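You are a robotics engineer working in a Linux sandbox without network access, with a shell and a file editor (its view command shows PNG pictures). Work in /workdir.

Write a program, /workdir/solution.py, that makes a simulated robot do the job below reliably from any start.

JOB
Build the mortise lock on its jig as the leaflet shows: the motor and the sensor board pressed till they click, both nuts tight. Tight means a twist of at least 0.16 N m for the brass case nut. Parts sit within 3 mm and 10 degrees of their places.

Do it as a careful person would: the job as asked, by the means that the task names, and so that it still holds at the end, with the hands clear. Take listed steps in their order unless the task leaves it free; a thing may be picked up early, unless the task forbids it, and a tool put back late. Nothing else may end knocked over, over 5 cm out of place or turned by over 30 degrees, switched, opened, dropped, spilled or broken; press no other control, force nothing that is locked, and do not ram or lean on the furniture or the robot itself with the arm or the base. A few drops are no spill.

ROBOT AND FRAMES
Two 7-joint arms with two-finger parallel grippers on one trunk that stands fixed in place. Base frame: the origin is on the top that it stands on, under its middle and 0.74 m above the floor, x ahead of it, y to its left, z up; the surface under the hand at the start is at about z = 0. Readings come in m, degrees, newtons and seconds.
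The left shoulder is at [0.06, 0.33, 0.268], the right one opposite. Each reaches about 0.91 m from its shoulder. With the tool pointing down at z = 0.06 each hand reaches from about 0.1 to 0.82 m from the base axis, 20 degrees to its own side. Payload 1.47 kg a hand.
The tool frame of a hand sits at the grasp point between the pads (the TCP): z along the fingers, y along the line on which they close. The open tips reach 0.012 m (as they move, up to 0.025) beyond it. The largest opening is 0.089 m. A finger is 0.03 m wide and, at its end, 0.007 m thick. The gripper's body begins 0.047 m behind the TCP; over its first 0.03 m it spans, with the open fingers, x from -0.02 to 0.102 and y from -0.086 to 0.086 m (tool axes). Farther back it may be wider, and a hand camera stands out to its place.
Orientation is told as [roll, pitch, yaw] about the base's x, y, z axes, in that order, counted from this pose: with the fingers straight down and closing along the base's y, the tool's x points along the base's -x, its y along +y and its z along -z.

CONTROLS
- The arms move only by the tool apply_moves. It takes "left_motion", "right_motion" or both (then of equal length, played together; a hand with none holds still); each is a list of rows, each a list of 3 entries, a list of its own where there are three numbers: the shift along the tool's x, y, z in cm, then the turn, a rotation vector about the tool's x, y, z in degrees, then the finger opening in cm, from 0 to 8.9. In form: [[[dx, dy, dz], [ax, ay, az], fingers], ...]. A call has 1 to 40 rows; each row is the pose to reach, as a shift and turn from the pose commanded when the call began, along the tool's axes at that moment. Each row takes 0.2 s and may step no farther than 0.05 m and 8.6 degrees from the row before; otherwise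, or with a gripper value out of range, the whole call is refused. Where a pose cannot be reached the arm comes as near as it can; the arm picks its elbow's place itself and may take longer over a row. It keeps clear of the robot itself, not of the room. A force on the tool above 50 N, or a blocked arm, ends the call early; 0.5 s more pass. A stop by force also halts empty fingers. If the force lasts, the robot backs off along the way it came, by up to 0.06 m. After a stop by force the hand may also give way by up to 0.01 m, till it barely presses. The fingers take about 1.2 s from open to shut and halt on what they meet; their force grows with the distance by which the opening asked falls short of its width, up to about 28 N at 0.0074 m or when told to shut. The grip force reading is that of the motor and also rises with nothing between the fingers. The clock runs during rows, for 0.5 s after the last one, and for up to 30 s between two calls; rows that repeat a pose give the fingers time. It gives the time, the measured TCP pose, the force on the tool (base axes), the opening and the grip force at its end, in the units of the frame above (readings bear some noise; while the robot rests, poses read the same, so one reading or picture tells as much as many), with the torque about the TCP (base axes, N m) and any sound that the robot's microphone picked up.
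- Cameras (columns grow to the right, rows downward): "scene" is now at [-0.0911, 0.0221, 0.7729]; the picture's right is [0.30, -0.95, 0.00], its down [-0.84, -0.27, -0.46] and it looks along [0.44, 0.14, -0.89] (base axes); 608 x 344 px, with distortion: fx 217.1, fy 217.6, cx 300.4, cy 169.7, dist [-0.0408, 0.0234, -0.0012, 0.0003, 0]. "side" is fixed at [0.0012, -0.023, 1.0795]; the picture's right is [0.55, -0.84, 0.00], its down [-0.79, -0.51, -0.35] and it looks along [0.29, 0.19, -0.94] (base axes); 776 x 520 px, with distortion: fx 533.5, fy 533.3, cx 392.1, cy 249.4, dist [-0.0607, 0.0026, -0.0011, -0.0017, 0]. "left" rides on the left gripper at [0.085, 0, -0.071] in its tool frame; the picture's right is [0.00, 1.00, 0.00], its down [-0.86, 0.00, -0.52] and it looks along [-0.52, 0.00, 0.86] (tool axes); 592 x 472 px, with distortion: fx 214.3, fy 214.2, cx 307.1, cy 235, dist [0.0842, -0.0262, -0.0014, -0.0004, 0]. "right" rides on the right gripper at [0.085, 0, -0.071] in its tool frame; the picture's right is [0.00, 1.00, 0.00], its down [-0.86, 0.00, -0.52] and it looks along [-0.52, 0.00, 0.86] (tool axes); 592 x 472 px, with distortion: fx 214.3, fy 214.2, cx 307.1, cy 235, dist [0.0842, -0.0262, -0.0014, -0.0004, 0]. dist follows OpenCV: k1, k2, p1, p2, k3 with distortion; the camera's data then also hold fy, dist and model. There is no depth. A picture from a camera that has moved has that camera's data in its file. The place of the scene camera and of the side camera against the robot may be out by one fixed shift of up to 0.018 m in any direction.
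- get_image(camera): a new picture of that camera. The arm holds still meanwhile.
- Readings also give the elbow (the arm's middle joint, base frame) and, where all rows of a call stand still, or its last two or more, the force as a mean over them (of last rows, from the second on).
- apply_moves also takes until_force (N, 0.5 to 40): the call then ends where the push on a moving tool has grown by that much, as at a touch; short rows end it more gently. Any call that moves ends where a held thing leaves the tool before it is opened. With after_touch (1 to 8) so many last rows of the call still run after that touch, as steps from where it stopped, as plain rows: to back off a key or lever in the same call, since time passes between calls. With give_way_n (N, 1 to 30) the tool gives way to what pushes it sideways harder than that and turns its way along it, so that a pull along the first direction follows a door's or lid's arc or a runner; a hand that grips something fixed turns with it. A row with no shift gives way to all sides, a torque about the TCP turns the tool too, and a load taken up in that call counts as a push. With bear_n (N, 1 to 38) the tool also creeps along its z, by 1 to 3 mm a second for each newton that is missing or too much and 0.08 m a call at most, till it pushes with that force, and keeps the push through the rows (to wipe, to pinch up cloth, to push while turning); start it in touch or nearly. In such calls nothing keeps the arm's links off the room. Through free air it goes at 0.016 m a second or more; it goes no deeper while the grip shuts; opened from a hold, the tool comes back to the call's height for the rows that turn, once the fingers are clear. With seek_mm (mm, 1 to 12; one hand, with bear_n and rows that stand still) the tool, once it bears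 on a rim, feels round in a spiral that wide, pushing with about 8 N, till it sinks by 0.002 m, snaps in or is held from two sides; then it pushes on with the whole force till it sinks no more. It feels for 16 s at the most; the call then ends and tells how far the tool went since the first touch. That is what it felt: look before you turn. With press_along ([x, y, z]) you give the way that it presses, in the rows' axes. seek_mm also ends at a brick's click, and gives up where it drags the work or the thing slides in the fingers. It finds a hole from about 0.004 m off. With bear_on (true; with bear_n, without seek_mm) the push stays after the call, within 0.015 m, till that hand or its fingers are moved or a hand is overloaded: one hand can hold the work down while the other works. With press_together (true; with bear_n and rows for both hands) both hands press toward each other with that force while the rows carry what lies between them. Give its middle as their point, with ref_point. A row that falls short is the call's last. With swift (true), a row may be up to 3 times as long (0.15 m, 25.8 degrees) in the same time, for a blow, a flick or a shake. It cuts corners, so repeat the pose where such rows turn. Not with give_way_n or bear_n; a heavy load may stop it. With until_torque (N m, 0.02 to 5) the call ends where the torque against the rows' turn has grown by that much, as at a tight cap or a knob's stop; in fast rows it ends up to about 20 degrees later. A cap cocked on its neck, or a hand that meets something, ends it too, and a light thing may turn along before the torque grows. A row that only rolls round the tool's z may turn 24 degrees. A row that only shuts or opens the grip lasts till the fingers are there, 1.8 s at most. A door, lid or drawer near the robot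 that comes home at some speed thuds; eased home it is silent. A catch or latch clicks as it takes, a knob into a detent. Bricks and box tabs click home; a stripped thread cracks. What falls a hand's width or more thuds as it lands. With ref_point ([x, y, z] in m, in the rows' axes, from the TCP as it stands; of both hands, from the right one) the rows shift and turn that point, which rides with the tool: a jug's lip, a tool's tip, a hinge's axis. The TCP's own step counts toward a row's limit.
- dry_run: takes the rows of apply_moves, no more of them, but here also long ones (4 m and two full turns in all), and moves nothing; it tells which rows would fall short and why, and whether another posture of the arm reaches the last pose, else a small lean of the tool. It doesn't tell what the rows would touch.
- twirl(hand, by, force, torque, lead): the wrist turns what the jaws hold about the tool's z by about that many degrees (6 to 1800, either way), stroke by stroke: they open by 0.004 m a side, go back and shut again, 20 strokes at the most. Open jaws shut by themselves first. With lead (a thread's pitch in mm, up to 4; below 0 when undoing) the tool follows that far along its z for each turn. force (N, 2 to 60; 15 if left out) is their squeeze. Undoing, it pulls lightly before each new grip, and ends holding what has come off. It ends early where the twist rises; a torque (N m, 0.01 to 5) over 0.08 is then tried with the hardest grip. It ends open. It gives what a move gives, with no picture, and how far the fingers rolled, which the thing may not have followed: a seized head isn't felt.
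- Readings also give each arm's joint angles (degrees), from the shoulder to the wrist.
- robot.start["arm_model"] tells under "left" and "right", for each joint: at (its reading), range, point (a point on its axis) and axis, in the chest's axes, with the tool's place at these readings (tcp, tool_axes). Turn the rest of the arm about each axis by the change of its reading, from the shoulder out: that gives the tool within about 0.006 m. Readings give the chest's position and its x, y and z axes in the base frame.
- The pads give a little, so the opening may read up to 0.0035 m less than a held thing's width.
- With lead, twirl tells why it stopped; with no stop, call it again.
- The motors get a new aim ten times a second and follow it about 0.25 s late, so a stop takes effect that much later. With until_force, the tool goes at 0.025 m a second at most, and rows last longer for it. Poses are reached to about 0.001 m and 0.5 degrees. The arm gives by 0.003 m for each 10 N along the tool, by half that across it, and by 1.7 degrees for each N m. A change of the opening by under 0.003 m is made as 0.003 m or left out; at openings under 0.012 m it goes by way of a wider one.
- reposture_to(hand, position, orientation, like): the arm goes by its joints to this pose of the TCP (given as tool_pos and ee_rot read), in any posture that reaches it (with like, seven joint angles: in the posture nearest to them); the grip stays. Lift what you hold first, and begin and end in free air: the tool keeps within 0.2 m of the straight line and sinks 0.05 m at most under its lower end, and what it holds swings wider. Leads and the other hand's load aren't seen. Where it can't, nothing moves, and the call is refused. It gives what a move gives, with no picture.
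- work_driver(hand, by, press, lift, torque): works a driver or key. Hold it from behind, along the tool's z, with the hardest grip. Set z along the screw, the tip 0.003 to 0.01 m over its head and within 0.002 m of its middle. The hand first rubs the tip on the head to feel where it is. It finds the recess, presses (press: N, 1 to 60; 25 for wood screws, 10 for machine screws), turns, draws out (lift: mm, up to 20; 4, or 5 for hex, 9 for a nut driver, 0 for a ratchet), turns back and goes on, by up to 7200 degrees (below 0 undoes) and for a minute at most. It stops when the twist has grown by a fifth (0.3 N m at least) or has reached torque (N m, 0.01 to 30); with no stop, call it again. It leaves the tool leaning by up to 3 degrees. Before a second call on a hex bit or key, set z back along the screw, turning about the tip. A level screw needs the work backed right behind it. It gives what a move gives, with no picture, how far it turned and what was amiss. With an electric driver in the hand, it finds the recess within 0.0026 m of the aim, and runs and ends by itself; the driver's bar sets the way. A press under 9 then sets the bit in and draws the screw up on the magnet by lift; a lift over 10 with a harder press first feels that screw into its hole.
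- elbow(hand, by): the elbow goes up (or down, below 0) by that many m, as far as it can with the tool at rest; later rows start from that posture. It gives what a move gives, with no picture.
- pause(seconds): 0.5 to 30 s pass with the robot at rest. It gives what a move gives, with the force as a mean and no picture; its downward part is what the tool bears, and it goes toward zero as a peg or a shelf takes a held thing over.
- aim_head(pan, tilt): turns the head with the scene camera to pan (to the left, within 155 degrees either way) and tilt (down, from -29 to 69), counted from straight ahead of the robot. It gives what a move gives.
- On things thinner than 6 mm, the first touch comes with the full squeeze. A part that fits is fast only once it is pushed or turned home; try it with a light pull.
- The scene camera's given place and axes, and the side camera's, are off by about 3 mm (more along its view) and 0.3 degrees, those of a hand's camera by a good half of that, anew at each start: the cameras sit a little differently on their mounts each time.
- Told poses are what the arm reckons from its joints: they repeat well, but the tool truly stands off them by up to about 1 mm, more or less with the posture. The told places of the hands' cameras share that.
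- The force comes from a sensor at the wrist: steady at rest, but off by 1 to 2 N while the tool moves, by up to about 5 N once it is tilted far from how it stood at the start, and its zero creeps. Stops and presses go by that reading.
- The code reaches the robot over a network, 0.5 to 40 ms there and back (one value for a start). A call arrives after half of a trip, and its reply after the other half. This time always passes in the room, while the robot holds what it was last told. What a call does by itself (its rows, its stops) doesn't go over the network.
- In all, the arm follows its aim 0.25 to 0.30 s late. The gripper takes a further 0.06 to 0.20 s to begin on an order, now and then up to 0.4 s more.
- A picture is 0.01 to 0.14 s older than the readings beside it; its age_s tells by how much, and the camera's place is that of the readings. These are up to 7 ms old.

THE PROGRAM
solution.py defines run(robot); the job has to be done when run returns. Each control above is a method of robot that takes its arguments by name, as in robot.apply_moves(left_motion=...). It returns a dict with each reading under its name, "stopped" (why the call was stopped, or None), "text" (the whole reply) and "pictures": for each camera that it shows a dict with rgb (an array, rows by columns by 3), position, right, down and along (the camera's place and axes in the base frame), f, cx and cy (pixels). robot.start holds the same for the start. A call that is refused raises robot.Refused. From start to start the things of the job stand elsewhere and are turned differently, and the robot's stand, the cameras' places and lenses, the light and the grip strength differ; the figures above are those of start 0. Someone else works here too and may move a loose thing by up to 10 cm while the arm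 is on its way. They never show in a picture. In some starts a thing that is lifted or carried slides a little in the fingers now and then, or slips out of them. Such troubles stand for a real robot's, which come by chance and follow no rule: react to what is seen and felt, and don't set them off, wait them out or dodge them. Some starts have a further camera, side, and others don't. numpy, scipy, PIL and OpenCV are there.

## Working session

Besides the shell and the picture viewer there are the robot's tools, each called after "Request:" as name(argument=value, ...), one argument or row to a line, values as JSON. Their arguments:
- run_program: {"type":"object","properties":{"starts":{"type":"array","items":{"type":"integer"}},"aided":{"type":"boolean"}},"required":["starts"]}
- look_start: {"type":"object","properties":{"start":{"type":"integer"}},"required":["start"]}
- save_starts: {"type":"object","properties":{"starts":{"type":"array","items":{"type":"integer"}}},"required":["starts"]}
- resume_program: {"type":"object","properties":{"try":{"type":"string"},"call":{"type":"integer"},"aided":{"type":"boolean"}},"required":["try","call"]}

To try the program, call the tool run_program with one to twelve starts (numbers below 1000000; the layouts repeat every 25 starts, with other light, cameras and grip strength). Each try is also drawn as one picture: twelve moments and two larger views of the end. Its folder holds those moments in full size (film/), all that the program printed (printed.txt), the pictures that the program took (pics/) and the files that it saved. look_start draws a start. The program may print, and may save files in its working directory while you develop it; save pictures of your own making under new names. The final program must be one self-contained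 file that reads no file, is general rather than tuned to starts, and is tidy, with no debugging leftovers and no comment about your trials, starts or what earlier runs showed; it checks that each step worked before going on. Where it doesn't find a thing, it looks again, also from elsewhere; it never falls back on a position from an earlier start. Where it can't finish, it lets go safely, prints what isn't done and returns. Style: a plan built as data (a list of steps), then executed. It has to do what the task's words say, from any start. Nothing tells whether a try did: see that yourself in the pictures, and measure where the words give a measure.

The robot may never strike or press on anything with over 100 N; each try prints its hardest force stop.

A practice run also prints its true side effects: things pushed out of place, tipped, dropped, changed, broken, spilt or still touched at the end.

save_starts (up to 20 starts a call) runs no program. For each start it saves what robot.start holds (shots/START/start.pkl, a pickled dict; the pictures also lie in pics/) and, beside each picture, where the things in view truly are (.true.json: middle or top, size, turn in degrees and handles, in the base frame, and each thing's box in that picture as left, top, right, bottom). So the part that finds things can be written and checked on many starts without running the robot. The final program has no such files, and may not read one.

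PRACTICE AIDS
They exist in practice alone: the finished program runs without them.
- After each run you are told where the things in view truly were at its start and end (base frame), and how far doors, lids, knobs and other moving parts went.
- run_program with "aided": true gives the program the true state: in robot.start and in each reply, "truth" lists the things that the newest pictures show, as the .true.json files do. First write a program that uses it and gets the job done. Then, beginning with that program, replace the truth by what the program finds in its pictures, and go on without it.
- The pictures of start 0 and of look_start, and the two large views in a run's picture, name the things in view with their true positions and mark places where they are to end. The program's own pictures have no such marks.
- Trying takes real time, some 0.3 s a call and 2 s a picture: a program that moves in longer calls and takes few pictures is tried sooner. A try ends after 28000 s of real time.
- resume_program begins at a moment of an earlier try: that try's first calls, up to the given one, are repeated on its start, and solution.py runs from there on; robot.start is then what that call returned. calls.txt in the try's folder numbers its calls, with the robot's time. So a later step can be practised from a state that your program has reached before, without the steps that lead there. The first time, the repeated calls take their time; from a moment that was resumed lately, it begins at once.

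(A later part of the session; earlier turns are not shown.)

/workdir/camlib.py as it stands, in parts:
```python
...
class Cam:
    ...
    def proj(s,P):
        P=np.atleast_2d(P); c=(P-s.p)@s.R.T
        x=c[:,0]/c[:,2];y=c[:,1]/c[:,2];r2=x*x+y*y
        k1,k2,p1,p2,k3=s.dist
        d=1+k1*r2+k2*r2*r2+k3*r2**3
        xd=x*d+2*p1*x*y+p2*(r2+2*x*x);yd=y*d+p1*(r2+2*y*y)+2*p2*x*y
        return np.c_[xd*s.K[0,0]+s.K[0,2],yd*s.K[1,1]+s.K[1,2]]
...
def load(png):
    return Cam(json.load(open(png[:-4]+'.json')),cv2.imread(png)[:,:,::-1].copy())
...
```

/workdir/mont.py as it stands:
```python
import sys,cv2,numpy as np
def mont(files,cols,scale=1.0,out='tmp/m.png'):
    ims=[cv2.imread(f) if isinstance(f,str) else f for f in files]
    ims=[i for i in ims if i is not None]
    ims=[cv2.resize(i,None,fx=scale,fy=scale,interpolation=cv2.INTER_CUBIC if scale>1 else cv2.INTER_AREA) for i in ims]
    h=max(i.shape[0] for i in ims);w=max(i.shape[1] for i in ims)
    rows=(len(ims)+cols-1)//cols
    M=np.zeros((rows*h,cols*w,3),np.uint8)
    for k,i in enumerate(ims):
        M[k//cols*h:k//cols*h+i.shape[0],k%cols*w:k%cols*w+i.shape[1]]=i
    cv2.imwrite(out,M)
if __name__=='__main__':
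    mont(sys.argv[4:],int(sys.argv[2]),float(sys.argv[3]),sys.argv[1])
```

Request:
run_program(
  starts=[0],
  aided=true,
)

```text
start 0: the program ran to its end; ended at 294 s after 269 calls; force stops 0; side effects: none; picture: runs/003_start0/film.png
truly, at the start (base frame, m): brass latch bolt middle [0.507, 0.427, 0.009], turned -37.0 degrees; red bolt spring middle [0.443, 0.237, 0.006], turned -137.0 degrees; bronze follower middle [0.248, 0.515, 0.01], turned -23.0 degrees; steel dead bolt middle [0.369, 0.696, 0.009], turned 105.0 degrees; brass tumbler plate middle [0.402, 0.358, 0.018], turned -80.0 degrees; blue tumbler plate middle [0.393, 0.41, 0.018], turned -80.0 degrees; copper tumbler plate middle [0.384, 0.461, 0.018], turned -80.0 degrees; large white gear middle [0.228, -0.042, 0.008], turned -8.0 degrees; small black gear middle [0.427, -0.151, 0.008], turned 179.0 degrees; yellow spacer sleeve middle [0.384, 0.642, 0.01], turned 157.0 degrees; yellow spacer sleeve middle [0.249, 0.409, 0.01], turned -5.0 degrees; mortise case cover middle [0.427, 0.021, 0.014], turned -97.0 degrees; square handle bar middle [0.379, 0.586, 0.04], turned -80.0 degrees; brass case nut middle [0.475, -0.119, 0.009], turned 1.0 degrees; brass case nut middle [0.36, -0.202, 0.009], turned -80.0 degrees; worm drive motor middle [0.147, -0.217, 0.008], turned -175.0 degrees
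truly, at the end (base frame, m): brass latch bolt middle [0.507, 0.427, 0.009], turned -37.0 degrees; red bolt spring middle [0.443, 0.237, 0.006], turned -137.0 degrees; bronze follower middle [0.248, 0.515, 0.01], turned -23.0 degrees; steel dead bolt middle [0.295, 0.708, 0.009], turned 103.0 degrees; brass tumbler plate middle [0.402, 0.358, 0.018], turned -80.0 degrees; blue tumbler plate middle [0.393, 0.41, 0.018], turned -80.0 degrees; copper tumbler plate middle [0.384, 0.461, 0.018], turned -80.0 degrees; large white gear middle [0.228, -0.042, 0.008], turned -8.0 degrees; small black gear middle [0.427, -0.151, 0.008], turned 179.0 degrees; yellow spacer sleeve middle [0.384, 0.642, 0.01], turned 157.0 degrees; yellow spacer sleeve middle [0.249, 0.409, 0.01], turned -5.0 degrees; mortise case cover middle [0.427, 0.021, 0.014], turned -97.0 degrees; square handle bar middle [0.379, 0.586, 0.04], turned -80.0 degrees; brass case nut middle [0.475, -0.119, 0.009], turned 1.0 degrees; brass case nut middle [0.36, -0.202, 0.009], turned -80.0 degrees; worm drive motor middle [0.147, -0.217, 0.008], turned -175.0 degrees
ize': [0.024, 0.062, 0.017], 'yaw': -37.0, 'tilt': 0, 'foot_top_z': [0.0, 0.017]}, {'name': 'red bolt spring', 'centre': [0.443, 0.237, 0.006], 'size': [0.011, 0.026, 0.011], 'yaw': -137.0, 'tilt': 0, 'foot_top_z': [0.0, 0.011]}, {'name': 'bronze follower', 'centre': [0.248, 0.515, 0.01], 'size': [0.052, 0.025, 0.019], 'yaw': -23.0, 'tilt': 0, 'foot_top_z': [0.0, 0.019]}, {'name': 'steel dead bolt', 'centre': [0.369, 0.696, 0.009], 'size': [0.034, 0.088, 0.018], 'yaw': 105.0, 'tilt': 0, 'foot_top_z': [0.0, 0.018]}, {'name': 'brass tumbler plate', 'centre': [0.402, 0.358, 0.018], 'size': [0.026, 0.048, 0.004], 'yaw': -80.0, 'tilt': 0, 'foot_top_z':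 [0.016, 0.02]}, {'name': 'blue tumbler plate', 'centre': [0.393, 0.41, 0.018], 'size': [0.026, 0.048, 0.004], 'yaw': -80.0, 'tilt': 0, 'foot_top_z': [0.016, 0.02]}, {'name': 'copper tumbler plate', 'centre': [0.384, 0.461, 0.018], 'size': [0.026, 0.048, 0.004], 'yaw': -80.0, 'tilt': 0, 'foot_top_z': [0.016, 0.02]}, {'name': 'large white gear', 'centre': [0.228, -0.042, 0.008], 'size': [0.034, 0.034, 0.016], 'yaw': -8.0, 'tilt': 0, 'foot_top_z': [0.0, 0.016]}, {'name': 'small black gear', 'centre': [0.427, -0.151, 0.008], 'size': [0.024, 0.024, 0.016], 'yaw': 179.0, 'tilt': 0, 'foot_top_z': [0.0, 0.016]}, {'name': 'yellow spacer sleeve', 'centre': [0.384, 0.642, 0.01], 'size': [0.013, 0.013, 0.02], 'yaw': 157.0, 'tilt': 0, 'foot_top_z': [0.0, 0.02]}, {'name': 'yellow spacer sleeve', 'centre': [0.249, 0.409, 0.01], 'size': [0.013, 0.013, 0.02], 'yaw': -5.0, 'tilt': 0, 'foot_top_z': [0.0, 0.02]}, {'name': 'mortise case cover', 'centre': [0.427, 0.021, 0.014], 'size': [0.2, 0.097, 0.028], 'yaw': -97.0, 'tilt': 0, 'foot_top_z': [0.0, 0.029]}, {'name': 'square handle bar', 'centre': [0.379, 0.586, 0.04], 'size': [0.008, 0.008, 0.064], 'yaw': -80.0, 'tilt': 0, 'foot_top_z': [0.008, 0.072]}, {'name': 'brass case nut', 'centre': [0.475, -0.119, 0.009], 'size': [0.024, 0.024, 0.018], 'yaw': 1.0, 'tilt': 0, 'foot_top_z': [0.0, 0.018]}, {'name': 'brass case nut', 'centre': [0.36, -0.202, 0.009], 'size': [0.024, 0.024, 0.018], 'yaw': -80.0, 'tilt': 0, 'foot_top_z': [0.0, 0.018]}, {'name': 'worm drive motor', 'centre': [0.147, -0.217, 0.008], 'size': [0.02, 0.063, 0.016], 'yaw': -175.0, 'tilt': 0, 'foot_top_z': [0.0, 0.016]}]
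STOP None err 0.0248 0.5 [ 0.2556 -0.2095  0.1404] [ 175.5   55.8 -142.1  167.3   33.6   66.1 -175.5]
STOP None err 0.0813 1.3 [ 0.2514 -0.2088  0.1185] [ 175.3   54.1 -137.8  169.3   37.    62.7 -175.2]
```

```bash
cd /workdir; ls runs/003_start0; python3 - <<'E'
import pickle,numpy as np
from scipy.spatial.transform import Rotation as Rot
L=pickle.load(open('runs/003_start0/log.pkl','rb'))
np.set_printoptions(precision=1,suppress=True,linewidth=200)
for i,c in enumerate(L):
    print(i,c['side'][0],c['tag'],c['p']*1000,(c['p']-c['cp'])*1000,Rot.from_matrix(c['cR'].T@c['R']).as_rotvec(degrees=True),c['q'],(c['R'].T@(c['position']-c['p'])*1000))
E
```

```text
calls.txt
film
film.png
log.pkl
pics
printed.txt
solution.py
0 r jig [338.  191.2  74.5] [-0.3 -0.1 -0.5] [ 0.1 -0.2  0. ] [  36.7   37.2   30.5   96.8  -23.    52.2 -148.6] [ 85.1   0.5 -71.6]
1 r jig [350.  162.8  74.8] [ 0.  -0.2 -0.2] [ 0.1  0.1 -0.1] [  39.3   32.1   23.2  102.3  -16.1   49.  -110.1] [ 85.7   0.1 -71.5]
2 r jig [338.5 135.3  75. ] [0.2 0.6 0. ] [ 0.   0.1 -0.2] [ 46.   25.6  14.2 110.6  -8.5  44.8 -70.3] [ 85.5  -0.1 -71.6]
3 r jig [310.1 123.3  75.4] [0.1 0.3 0.4] [-0.   0.2  0. ] [ 53.3  21.    8.2 116.9  -4.1  42.2 -26.1] [ 84.9  -0.8 -71.7]
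4 r jig [281.8 134.9  75.2] [0.1 0.2 0.2] [-0.1 -0.   0. ] [ 62.2  20.6   2.5 117.3  -1.5  42.2  20.6] [ 84.7  -0.6 -71.6]
5 r jig [270.2 163.   75.3] [0.2 0.  0.3] [ 0.   0.  -0.1] [ 72.4  23.9  -5.8 112.2   3.4  44.   64.5] [ 84.5  -0.2 -71.7]
6 r jig [281.8 191.5  74.9] [ 0.1  0.2 -0.1] [-0.  -0.1 -0.1] [ 78.1  29.5 -12.7 104.1   8.6  47.3 106.1] [ 84.9   0.4 -71.6]
7 r jig [309.6 203.   75. ] [-0.4  0.   0. ] [-0.1 -0.1 -0. ] [ 82.   34.4 -20.3  97.7  15.   50.5 145.3] [ 84.8   0.4 -71.6]
8 r jig [309.9 149.8  60. ] [-0.1 -0.2  0. ] [-0.1 -0.1 -0.1] [ 83.3  28.2 -22.5 111.   15.5  43.6 141.8] [ 85.1   0.6 -71.7]
9 r jig [282.  138.5  60.3] [0.3 0.2 0.3] [ 0.1 -0.  -0. ] [ 78.1  23.4 -14.  117.    8.5  40.5 103.7] [ 84.7   0.3 -71.2]
10 r jig [270.5 110.1  60.1] [0.5 0.1 0.1] [ 0.2  0.1 -0.1] [ 70.7  18.1  -6.3 124.4   3.1  37.5  62.1] [ 84.4  -0.3 -71.6]
11 r jig [281.3  81.6  60.1] [-0.4 -0.1  0.1] [ 0.1  0.3 -0. ] [ 61.4  14.8   0.4 129.1  -0.2  35.8  16.9] [ 84.9  -0.6 -71.7]
12 r jig [309.7  70.3  60.1] [-0.3  0.3  0.1] [-0.2  0.1 -0.1] [ 54.3  15.6   3.8 128.   -1.8  36.3 -30.7] [ 85.1  -0.4 -71.7]
13 r jig [338.6  81.7  60. ] [ 0.3 -0.   0. ] [-0.2  0.  -0.1] [ 45.4  19.7  10.7 122.2  -5.8  38.4 -75. ] [ 85.3  -0.5 -71.8]
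14 r jig [350.2 110.   60.2] [0.2 0.  0.2] [-0.2  0.   0. ] [  40.5   25.    16.9  114.8  -10.5   41.5 -116.1] [ 85.4   0.1 -71.5]
15 r jig [338.5 138.1  60.4] [ 0.2 -0.2  0.4] [-0.1 -0.   0. ] [  35.3   29.6   26.   109.9  -17.8   44.5 -153.8] [ 85.2   0.5 -71.7]
16 r jig [338.7 238.4  60. ] [0.4 0.1 0. ] [-0.1 -0.   0. ] [  45.7   45.2   24.5   83.8  -20.7   55.5 -149.4] [ 85.4   0.7 -71.8]
17 r jig [350.4 210.2  60.3] [0.4 0.2 0.3] [-0.2  0.   0. ] [  48.    39.7   17.1   90.9  -13.8   51.3 -110. ] [ 85.4  -0.1 -71.8]
18 r jig [338.  181.6  60.6] [-0.3 -0.1  0.6] [-0.  -0.3 -0.2] [ 54.7  33.3   7.9 100.1  -6.3  47.1 -69.6] [ 85.3  -0.4 -71.7]
19 r jig [310.1 169.3  60.3] [ 0.1 -0.7  0.3] [ 0.   0.1 -0.2] [ 62.5  29.    1.  106.8  -0.6  44.1 -26.4] [ 85.1  -0.4 -71.6]
20 r jig [281.5 181.1  60. ] [-0.2 -0.6  0. ] [ 0.1  0.1 -0. ] [ 73.7  29.1  -7.8 107.2   5.6  44.   17.8] [ 84.8  -0.7 -71.4]
21 r jig [269.9 210.2  59.9] [-0.1  0.2 -0.1] [ 0.  -0.1  0. ] [ 81.5  33.5 -14.7 100.8  11.1  47.1  61.6] [ 84.4  -0.2 -71.7]
22 r jig [281.6 238.4  60.2] [-0.1  0.1  0.2] [-0.1 -0.2 -0.2] [ 87.4  40.5 -23.5  91.3  19.4  52.2 101.8] [ 84.6   0.3 -71.6]
23 r jig [309.8 249.6  59.6] [-0.2 -0.4 -0.4] [-0.1 -0.1 -0. ] [ 89.2  46.5 -30.6  84.1  26.4  56.6 141.8] [ 84.8   0.5 -71.7]
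24 r board [436.8 189.4  55. ] [-0.2 -0.6  0. ] [-0.1 -0.1 -0.1] [ 76.   49.3 -31.1  80.3  27.6  58.  129. ] [ 84.8   0.3 -71.6]
25 r board [436.9 189.8  55.5] [-0.1 -0.2  0.5] [ 0.   0.  -0.1] [ 71.4  47.4 -24.3  80.6  21.3  56.5  87.3] [ 84.8   0.1 -71.5]
26 r board [436.6 189.9  55.2] [-0.4 -0.1  0.2] [-0.2  0.2  0.1] [58.5 44.6 -6.  81.5  5.  54.   6.5] [ 85.   -0.6 -71.7]
27 r board [437.  190.1  55.4] [0.  0.1 0.4] [-0.2  0.  -0.1] [ 52.9  44.6   1.7  81.3  -1.6  54.  -35. ] [ 85.5  -0.4 -71.7]
28 r board [436.9 189.9  54.9] [-0.1 -0.1 -0.1] [-0.1  0.  -0. ] [ 46.   45.2  11.   81.1  -9.7  54.5 -75.5] [ 85.9  -0.1 -71.5]
29 r board [437.3 189.9  55.2] [ 0.3 -0.1  0.2] [-0.1 -0.   0.1] [  40.7   46.2   18.4   80.9  -16.1   55.3 -116.9] [ 85.6   0.5 -71.6]
30 r cover [427.1  21.5  74.7] [ 0.1  0.5 -0.3] [-0.1 -0.   0.2] [  23.2   20.8   21.3  118.9  -11.    42.  -128.3] [ 85.6  -0.1 -71.5]
31 r cover [426.9  20.8  75.1] [-0.1 -0.2  0.1] [-0.2  0.1  0. ] [ 31.8  19.7  12.3 119.2  -6.   41.5 -87.2] [ 85.3  -0.1 -71.7]
32 r cover [427.   20.9  74.7] [ 0.  -0.1 -0.3] [-0.1  0.2 -0.3] [ 37.9  19.4   6.  119.3  -2.8  41.2 -44.6] [ 85.   -0.4 -71.6]
33 r cover [427.3  21.3  75. ] [0.3 0.3 0. ] [ 0.   0.3 -0.1] [ 43.3  19.3   0.4 119.3  -0.1  41.2  -6.4] [ 84.9  -0.3 -71.6]
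34 r cover [427.4  21.3  74.9] [ 0.4  0.3 -0.1] [ 0.1 -0.2  0. ] [ 59.1  20.2 -16.1 119.    8.5  41.8  87.6] [ 84.8   0.1 -71.6]
35 r cover [426.9  20.8  74.9] [-0.1 -0.2 -0.1] [0.1 0.1 0.2] [ 65.   20.9 -22.1 118.9  11.4  42.2 125.9] [ 85.    0.2 -71.7]
36 r wgear [227.9 -22.2  39.9] [-0.1 -0.2 -0.1] [0.1 0.1 0.1] [ 77.6   0.5 -16.1 153.5   0.1  26.1 151.5] [ 84.8   0.3 -71.8]
37 r wgear [214.4 -28.1  39.9] [ 0.5 -0.2 -0.1] [ 0.1  0.1 -0. ] [ 76.8  -1.4 -14.  155.9  -1.1  25.5 108.8] [ 84.6   0.1 -71.5]
38 r wgear [208.6 -42.   39.7] [ 0.6  0.  -0.3] [0.2 0.2 0.3] [ 76.5  -4.1 -14.3 159.   -2.5  24.8  64.9] [ 84.7   0.1 -71.6]
39 r wgear [143.2 -42.   39.6] [ 0.2 -0.  -0.4] [ 0.   0.  -0.2] [ 85.5  -8.3 -12.7 163.5  -4.2  24.7  76.7] [ 84.6  -0.1 -71.7]
40 r wgear [214.4 -56.2  40.4] [ 0.5 -0.1  0.4] [ 0.2 -0.  -0.2] [ 83.1  -6.2 -23.8 160.6  -5.5  25.1  19.2] [ 84.9  -0.7 -71.5]
41 r wgear [228.6 -62.   39.9] [ 0.6  0.  -0.1] [ 0.2 -0.  -0.2] [ 84.3  -5.7 -27.9 160.1  -5.9  25.3 -28.2] [ 85.1  -0.3 -71.7]
42 r wgear [242.  -56.4  40. ] [-0.1 -0.3  0. ] [0.  0.  0.1] [ 85.9  -3.6 -30.4 157.8  -4.3  25.4 -75.4] [ 85.7  -0.3 -71.5]
43 r wgear [247.9 -42.   40.2] [-0.1  0.   0.2] [0.  0.  0.1] [  86.5   -0.8  -29.8  154.9   -0.9   25.9 -122.4] [ 85.6   0.3 -71.5]
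44 r wgear [312.7 -41.5  39.6] [-0.3  0.5 -0.4] [0.1 0.  0.1] [  80.9    6.6  -31.2  146.8    7.3   27.8 -136.5] [ 85.4  -0.1 -71.6]
45 r bgear [ 427.4 -151.2   50.4] [ 0.4 -0.2  0.4] [0.  0.  0.1] [  74.1   11.3  -46.8  141.2   15.6   32.  -165.4] [ 85.3   0.3 -71.6]
46 r bgear [ 427.3 -151.    50.3] [0.3 0.  0.3] [ 0.   0.1 -0. ] [  81.3   13.3  -53.7  141.    20.1   32.7 -123.8] [ 85.5  -0.1 -71.9]
47 r bgear [ 427.5 -151.    50.2] [0.5 0.  0.2] [-0.   0.1  0. ] [ 89.   16.6 -61.1 140.6  26.7  34.1 -83.7] [ 85.1  -0.6 -71.7]
48 r bgear [ 427.2 -151.2   50. ] [ 0.2 -0.2  0. ] [ 0.   0.3 -0.1] [ 97.5  23.3 -69.3 139.7  37.6  37.5 -46.6] [ 84.9  -0.5 -71.7]
49 r bgear [ 426.7 -150.6   50. ] [-0.3  0.4  0. ] [ 0.  -0.1  0. ] [105.7  40.9 -79.1 137.2  56.7  50.3  30.8] [ 84.5  -0.1 -71.7]
50 r bgear [ 427.4 -151.1   50. ] [ 0.4 -0.1  0. ] [0.  0.  0.1] [107.2  48.5 -81.9 136.4  62.9  56.5  72.2] [ 84.9   0.7 -71.7]
51 r bgear [ 427.1 -150.8   49.9] [ 0.1  0.2 -0.1] [ 0.1 -0.1 -0.2] [108.2  55.  -84.1 135.9  67.5  61.8 114.6] [ 85.2   0.5 -71.5]
52 r nut [ 373.9 -187.6   39.9] [-0.2  0.3 -0.1] [ 0.1 -0.  -0.2] [118.2  54.3 -88.7 148.5  70.4  59.4 110.3] [ 85.2   0.4 -71.5]
53 r nut [ 360.  -182.5   39.8] [ 0.  -0.5 -0.2] [-0.  -0.2 -0.2] [122.3  47.  -89.4 151.1  66.4  53.1  69.2] [ 84.9   0.5 -72. ]
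54 r nut [ 346.  -188.    39.7] [ 0.1 -0.1 -0.3] [ 0.1 -0.  -0.2] [126.8  39.6 -91.9 154.6  61.4  46.6  27.6] [ 84.8   0.2 -71.7]
55 r nut [ 275.1 -202.5   40. ] [ 0.1 -0.5  0. ] [0.1 0.  0.2] [ 154.    39.8 -108.2  168.3   60.2   44.6  -10. ] [ 84.6   0.2 -71.6]
56 r nut [ 340.4 -201.9   40.9] [0.4 0.1 0.9] [0.1 0.  0.3] [130.4  30.5 -96.9 157.9  53.1  39.2 -13.2] [ 84.7  -0.2 -71.5]
57 r nut [ 346.1 -216.4   40.3] [ 0.2 -0.3  0.3] [0.3 0.  0.2] [ 132.5   20.8 -103.1  159.4   40.8   32.3  -52.4] [ 84.9  -0.5 -71.6]
58 r nut [ 360.4 -222.    39.8] [ 0.4  0.  -0.2] [-0.   0.2  0. ] [ 133.8   11.9 -109.1  158.8   25.5   27.4  -88.6] [ 85.5  -0.5 -71.3]
59 r nut [ 374.5 -215.9   40.3] [0.4 0.2 0.3] [-0.   0.1  0.1] [ 133.1    5.6 -111.   156.4   12.1   26.1 -123.9] [ 85.3  -0.1 -71.6]
60 r nut [ 380.1 -201.2   39.9] [ 0.1  0.8 -0.1] [ 0.1  0.1 -0. ] [ 132.     1.  -109.7  154.5    2.1   26.  -159.6] [ 85.5   0.1 -71.5]
61 r nut [ 445.2 -202.2   40.2] [ 0.2 -0.2  0.2] [0.1 0.1 0.1] [ 142.7  -15.6 -126.6  141.3  -24.3   31.8 -143.7] [ 85.6   0.  -71.7]
62 r motor [ 251.4 -208.8  118.5] [0. 0. 0.] [0. 0. 0.] [ 175.3   54.1 -137.8  169.3   37.    62.7 -175.2] [ 85.5   0.2 -71.7]
63 l jig [309.3 122.8  75. ] [-0.7 -0.2  0. ] [0.2 0.  0. ] [ 10.4 -12.6  31.1 157.4  11.7  34.2 121.1] [ 85.5  -0.2 -70.4]
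64 l jig [281.2 134.8  75. ] [-0.5  0.1  0. ] [-0.   0.2 -0. ] [ 20.3 -18.4  23.7 163.1  12.6  34.4  77.5] [ 85.1  -0.6 -70.1]
65 l jig [269.9 162.8  74.6] [-0.1 -0.2 -0.4] [-0.1  0.2  0. ] [ 28.  -23.9  12.7 168.4   8.8  35.   32.4] [ 84.5  -0.8 -70.3]
66 l jig [281.2 191.3  74.6] [-0.5  0.  -0.4] [-0.1  0.2  0. ] [ 33.6 -25.2  -1.9 169.8  -1.2  35.2 -12.2] [ 84.7  -0.3 -70.2]
67 l jig [309.6 203.1  74.9] [-0.4  0.1 -0.1] [-0.2  0.2  0.2] [ 38.8 -20.9 -13.9 166.   -8.2  34.7 -57.7] [ 84.4   0.3 -70. ]
68 l jig [338.  191.2  75.4] [-0.3 -0.1  0.4] [-0.   0.1  0. ] [  47.2  -14.8  -22.4  160.2   -9.9   34.  -101.4] [ 85.    0.7 -70.3]
69 l jig [350.1 163.1  74.9] [ 0.1  0.1 -0.1] [-0.2  0.1  0.1] [  55.8   -9.9  -26.9  155.5   -8.3   33.8 -144. ] [ 85.5   0.3 -70.2]
70 l follower [248.1 514.8  45.2] [ 0.1 -0.2  0.2] [-0.   0.1  0. ] [  -0.4  -24.4  -54.   168.2  -38.1   32.7 -108.3] [ 84.6  -0.  -70.4]
71 l follower [248.  515.3  44.9] [ 0.   0.3 -0.1] [-0.   0.1  0. ] [ -8.1 -21.3 -44.8 168.9 -30.4  30.1 -68.9] [ 84.6  -0.3 -70.3]
72 l follower [248.1 515.1  44.9] [ 0.1  0.1 -0.1] [ 0.   0.2 -0.2] [-15.9 -19.4 -35.2 169.6 -23.4  28.4 -28.5] [ 84.8  -0.4 -69.9]
73 l follower [248.  515.2  44.9] [ 0.   0.2 -0.1] [-0.1  0.2  0.1] [-23.6 -18.2 -25.9 170.  -17.   27.3  11.8] [ 85.1  -0.3 -70.4]
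74 l follower [247.9 515.   45.1] [-0.1  0.   0.1] [ 0.  -0.1  0.1] [-30.9 -17.3 -16.8 170.1 -10.7  27.1  52.5] [ 85.7  -0.  -70.1]
75 l follower [248.2 515.   45.1] [0.2 0.  0.1] [-0.1 -0.2  0.1] [-38.2 -17.   -7.8 170.3  -4.7  26.5  93.4] [ 85.3   0.3 -70.1]
76 l follower [248.2 514.8  44.9] [ 0.2 -0.2 -0.1] [-0.1 -0.2  0.2] [-43.4 -16.9  -1.4 170.5  -0.7  26.3 135.7] [ 85.3   0.2 -70.1]
77 l sleeve [248.9 409.   44.6] [-0.1  0.  -0.4] [ 0.  -0.2  0.2] [-34.4 -34.4  20.1 181.2  20.8  33.1 144.6] [ 85.3   0.5 -69.9]
78 l sleeve [248.9 409.   45. ] [-0.1  0.   0. ] [-0.  -0.2 -0.1] [-33.9 -34.3  19.  181.1  19.9  33.3 100.2] [ 85.5   0.1 -69.9]
79 l sleeve [248.8 408.9  44.9] [-0.2 -0.1 -0.1] [ 0.  -0.2  0. ] [-33.4 -34.1  18.2 181.1  19.   33.2  55.8] [ 85.6  -0.2 -69.9]
80 l sleeve [248.9 408.8  44.9] [-0.1 -0.2 -0.1] [-0.  -0.1 -0.1] [-34.2 -34.2  19.6 181.   20.2  33.4  10.2] [ 85.4  -0.6 -69.9]
81 l sleeve [248.7 408.5  44.8] [-0.3 -0.5 -0.2] [ 0.  -0.1  0.1] [-34.1 -34.3  19.7 181.1  20.2  33.4 -34.9] [ 84.9  -0.5 -70. ]
82 l sleeve [249.  408.9  45. ] [ 0.  -0.1  0. ] [-0.1 -0.1 -0. ] [-34.2 -34.3  19.7 181.   20.1  33.4 -79.8] [ 84.5  -0.4 -69.9]
83 l sleeve [248.8 408.7  44.8] [-0.2 -0.3 -0.2] [0.  0.  0.2] [ -34.1  -34.3   19.7  181.1   20.2   33.3 -125. ] [ 84.3   0.1 -69.9]
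84 l sleeve [249.  408.8  45. ] [ 0.  -0.2  0. ] [0.  0.  0.1] [ -34.3  -34.4   19.9  181.1   20.5   33.4 -170.1] [ 84.7   0.6 -69.9]
85 l tumbler [392.7 399.8  49.7] [-0.3 -0.2 -0.3] [0.  0.  0.1] [ -32.2   -3.5   20.8  155.5    2.7   27.8 -148.9] [ 84.9   0.5 -70.4]
86 l tumbler [393.4 400.   49.6] [ 0.4  0.  -0.4] [0.  0.  0.2] [ -33.3   -3.3   21.9  155.3    2.7   27.8 -104. ] [ 84.6   0.1 -70.1]
87 l tumbler [393.1 400.   49.8] [ 0.1  0.  -0.2] [0. 0. 0.] [-34.4  -3.4  23.  155.3   2.9  27.9 -59. ] [ 84.6  -0.2 -70.3]
88 l tumbler [392.9 400.   49.4] [-0.1  0.  -0.6] [-0.1 -0.   0.1] [-36.8  -3.5  25.4 155.4   3.4  27.7  30.5] [ 85.3  -0.5 -70. ]
89 l tumbler [392.8 400.   50. ] [-0.2  0.   0. ] [-0.1 -0.   0.1] [-38.2  -3.7  26.9 155.5   3.7  27.7  75.3] [ 85.5  -0.1 -70.2]
90 l tumbler [392.8 400.   49.8] [-0.2  0.  -0.2] [-0.1  0.  -0.1] [-39.7  -3.7  28.5 155.5   3.7  27.7 120.5] [ 85.6   0.2 -70. ]
91 l dead [369.5 719.8  49.3] [ 0.5 -0.2 -0.7] [ 0.  -0.1  0.1] [-60.3  21.1   8.9 122.   -5.2  37.1 132. ] [ 85.3   0.5 -70.6]
92 l dead [369.2 720.3  50.2] [0.2 0.3 0.2] [ 0.   0.1 -0.1] [-68.2  21.8  16.9 121.8 -10.3  37.7  90.8] [ 85.5   0.4 -70.1]
93 l dead [369.  720.   49.5] [ 0.   0.  -0.5] [-0.   0.2  0.1] [-76.1  23.   25.  121.8 -15.8  38.1  49.6] [ 85.2   0.2 -70.2]
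94 l dead [369.  719.5  49.9] [ 0.  -0.5 -0.1] [ 0.1  0.1 -0.1] [-84.2  24.8  33.3 121.6 -21.5  39.2   8.7] [ 85.5  -0.3 -70.3]
95 l dead [369.3 720.1  50.1] [0.3 0.1 0.1] [ 0.2  0.2 -0.2] [-92.1  27.6  41.7 121.1 -28.   40.8 -31.7] [ 85.   -0.3 -70.2]
96 l dead [369.  720.5  49.9] [ 0.   0.5 -0.1] [0. 0. 0.] [-98.1  30.9  48.4 120.2 -34.1  43.5 -72.9] [ 85.1  -0.1 -70.1]
97 l dead [368.9 720.4  49.8] [-0.1  0.4 -0.2] [-0.  -0.2 -0.2] [-105.6   36.5   57.1  119.6  -43.    47.2 -112. ] [ 84.9   0.1 -70.3]
98 l bar [378.7 596.2 100.1] [-0.3  0.2  0.1] [ 0.  -0.1  0.2] [-123.8   15.2   84.   137.8  -22.7   42.8 -113.2] [ 84.9   0.2 -70.2]
99 l bar [371.5 593.4  99.7] [-0.4  0.3 -0.3] [-0.1 -0.1 -0.1] [-125.5    3.3   85.2  140.    -5.3   40.   -81.1] [ 84.4  -0.  -70.1]
100 l bar [368.8 585.8 100.1] [-0.2 -0.2  0.1] [0. 0. 0.] [-118.6   -5.    79.1  141.4    7.7   39.8  -45.5] [ 85.   -0.4 -70.1]
101 l bar [372.  579.1 100. ] [0.1 0.2 0. ] [-0.1 -0.   0.1] [-123.2  -12.5   84.9  141.3   19.2   41.4   -8.1] [ 85.1  -0.4 -70.1]
102 l bar [379.2 576.  100. ] [0.2 0.  0. ] [-0.1 -0.   0.1] [-127.   -23.6   89.1  139.4   33.8   46.2   27.1] [ 85.7  -0.  -70. ]
103 l bar [386.6 579.2 100.1] [0.5 0.3 0.1] [-0.1  0.1 -0.1] [-130.1  -35.1   90.5  136.4   45.7   53.3   64.2] [ 85.7   0.1 -70. ]
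104 l bar [389.  586.   99.4] [ 0.   0.  -0.6] [-0.1  0.1  0.2] [-132.6  -45.3   89.9  134.    54.4   60.7  102.8] [ 85.2   0.1 -70.3]
105 l latch [494.6 427.2  49.4] [-0.4  0.2 -0.6] [-0.2  0.1  0. ] [-119.1  -48.5  103.3  129.    60.8   56.4   95.9] [ 85.1   0.1 -70. ]
106 l latch [494.7 426.7  50. ] [-0.3 -0.3  0. ] [-0.5  0.   0. ] [-120.1  -43.8  105.6  129.8   57.1   52.3   68. ] [ 85.4  -0.2 -70.3]
107 l latch [495.  427.1  49.8] [ 0.   0.1 -0.2] [ 0.  -0.2  0.2] [-153.1  -17.   141.3  133.4   18.6   34.5 -146.2] [ 85.    0.6 -70. ]
108 l latch [495.4 426.6  49.8] [ 0.4 -0.4 -0.2] [-0.  -0.3 -0.2] [-156.3  -16.2  144.5  133.5   16.7   34.  -174.5] [ 85.1   0.5 -70.1]
```

```bash
cd /workdir; cat > view.py <<'E'
import pickle,numpy as np,cv2
from camlib import *
from mont import mont
def crop(c,P,half,out=440):
    cam=Cam(c);P=np.array(P,float)
    d=P-cam.p;D=np.linalg.norm(d);d/=D
    r=np.cross(cam.R[1],d);r/=np.linalg.norm(r);dn=np.cross(d,r)
    g=np.linspace(-half,half,out)
    U,V=np.meshgrid(g,g)
    Q=P+U[...,None]*r+V[...,None]*dn
    uv=cam.proj(Q.reshape(-1,3)).reshape(out,out,2).astype(np.float32)
    return cv2.remap(c['rgb'],uv[...,0],uv[...,1],cv2.INTER_CUBIC)[:,:,::-1].copy()
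E
python3 - <<'E'
from view import *
L=pickle.load(open('runs/003_start0/log.pkl','rb'))
ims=[crop(L[i],[0.437,0.19,0.006],0.025) for i in (24,26,27,29)]+[crop(L[i],[0.443,0.237,0.006],0.025) for i in (24,26,27,29)]
ims+=[crop(L[i],[0.228,-0.042,0.008],0.025) for i in (36,39)]+[crop(L[i],[0.427,-0.151,0.008],0.02) for i in (45,47)]
ims+=[crop(L[i],[0.36,-0.202,0.008],0.02) for i in (53,55)]+[crop(L[i],[0.249,0.409,0.008],0.02) for i in (77,80)]
mont(ims,4,1,'tmp/m.png')
ims=[crop(L[i],[0.248,0.515,0.01],0.035) for i in (70,72,74,76)]+[crop(L[i],[0.507,0.427,0.009],0.04) for i in (105,106,107,108)]
ims+=[crop(L[i],[0.393,0.41,0.018],0.04) for i in (85,87,88,90)]+[crop(L[i],[0.379,0.586,0.035],0.05) for i in (98,100,102,104)]
mont(ims,4,1,'tmp/m2.png')
E
```

```text
(no output)
```

View /workdir/tmp/m.png

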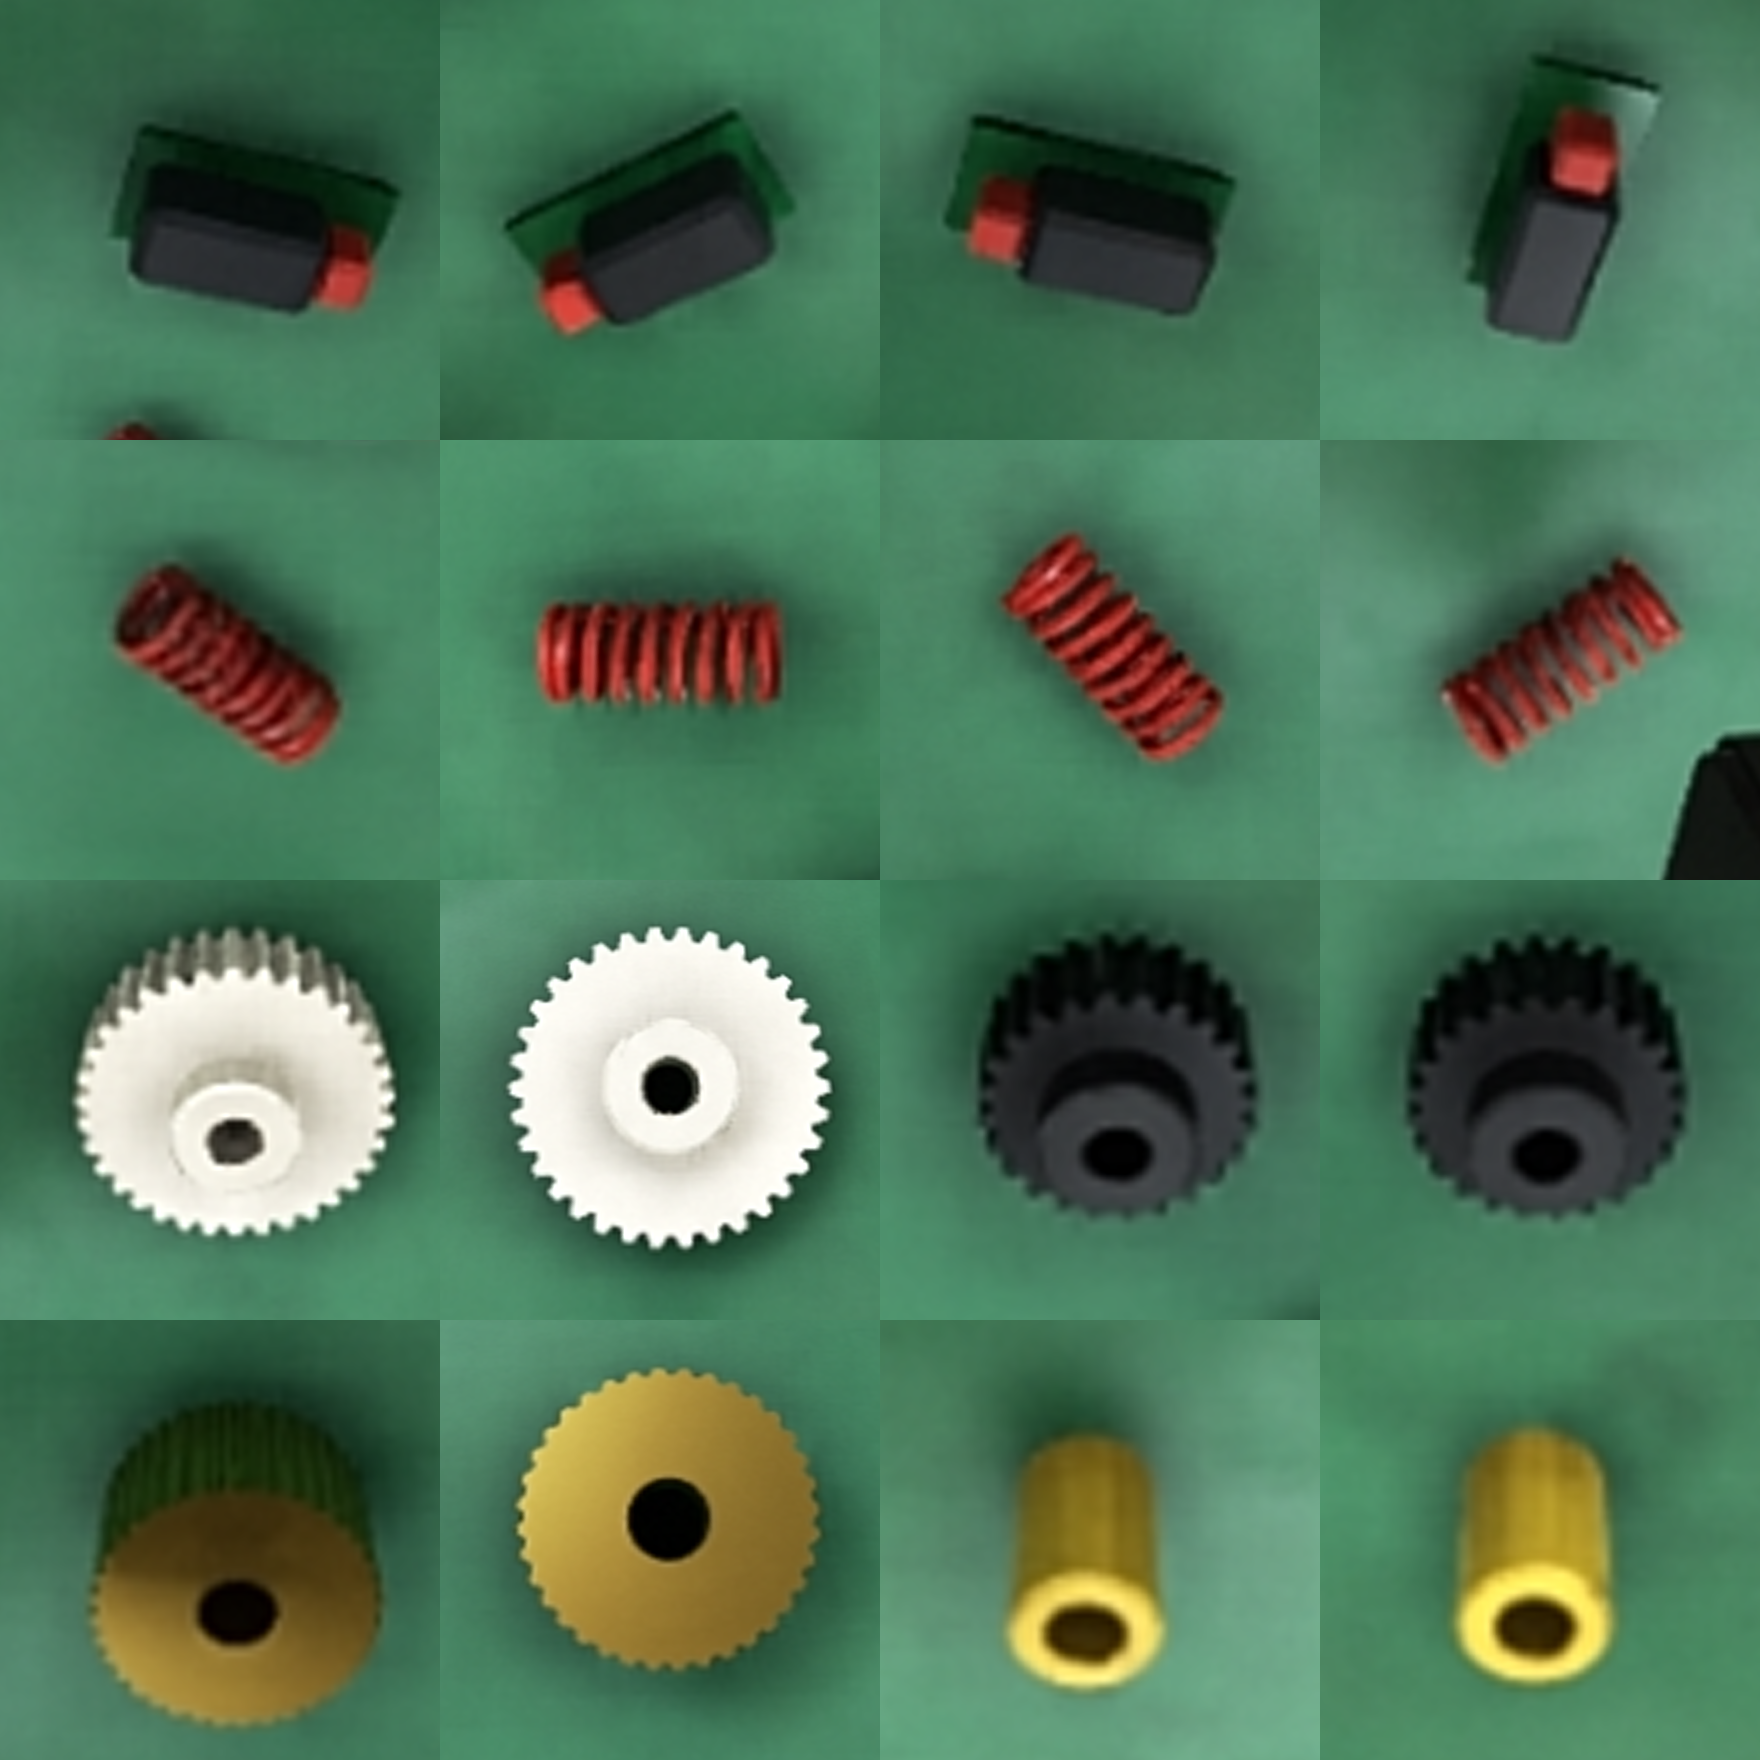

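View /workdir/tmp/m2.png

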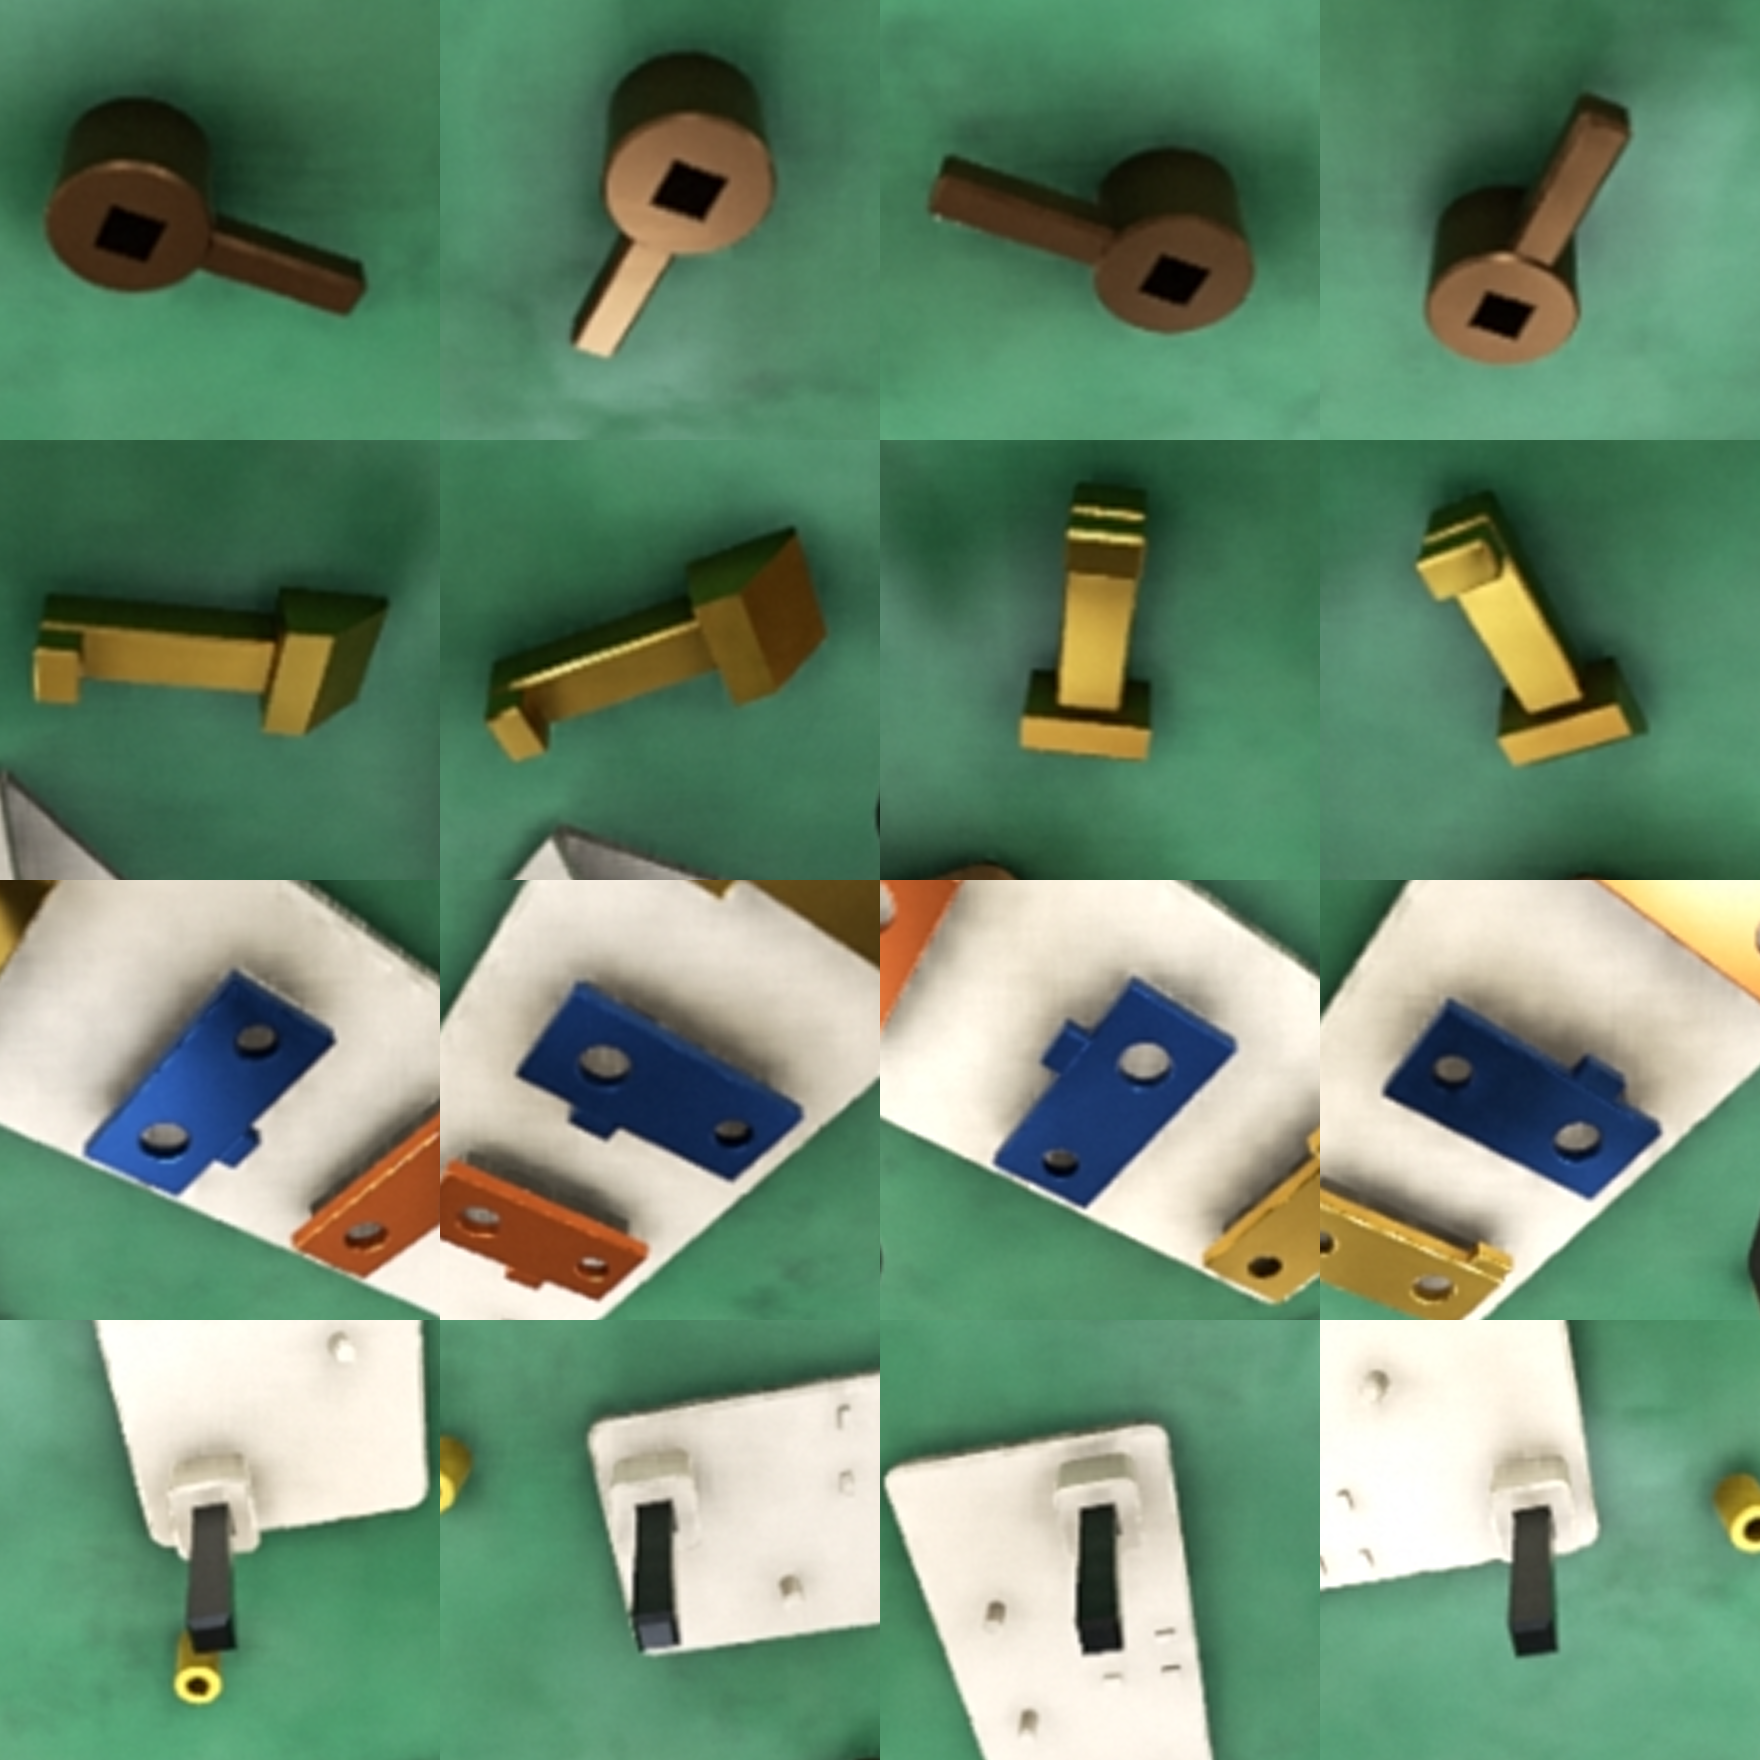

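```bash
cd /workdir; cat >> view.py <<'E'
def ortho(c,z,x0,x1,y0,y1,s):
    cam=Cam(c)
    U,V=np.meshgrid(np.arange(y1,y0,-s),np.arange(x1,x0,-s))
    Q=np.stack([V,U,np.full_like(U,z)],-1)
    uv=cam.proj(Q.reshape(-1,3)).reshape(*U.shape,2).astype(np.float32)
    return cv2.remap(c['rgb'],uv[...,0],uv[...,1],cv2.INTER_CUBIC)[:,:,::-1].copy()
E
python3 - <<'E'
from view import *
L=pickle.load(open('runs/003_start0/log.pkl','rb'))
ims=[ortho(L[i],0.012,0.22,0.40,0.01,0.31,0.00033) for i in (1,5,3,9,17,21)]
for im in ims:
    for k in range(0,im.shape[0],30): im[k,::3]=(255,255,0)
    for k in range(0,im.shape[1],30): im[::3,k]=(255,255,0)
mont(ims,2,1,'tmp/m.png')
E
```

```text
(no output)
```

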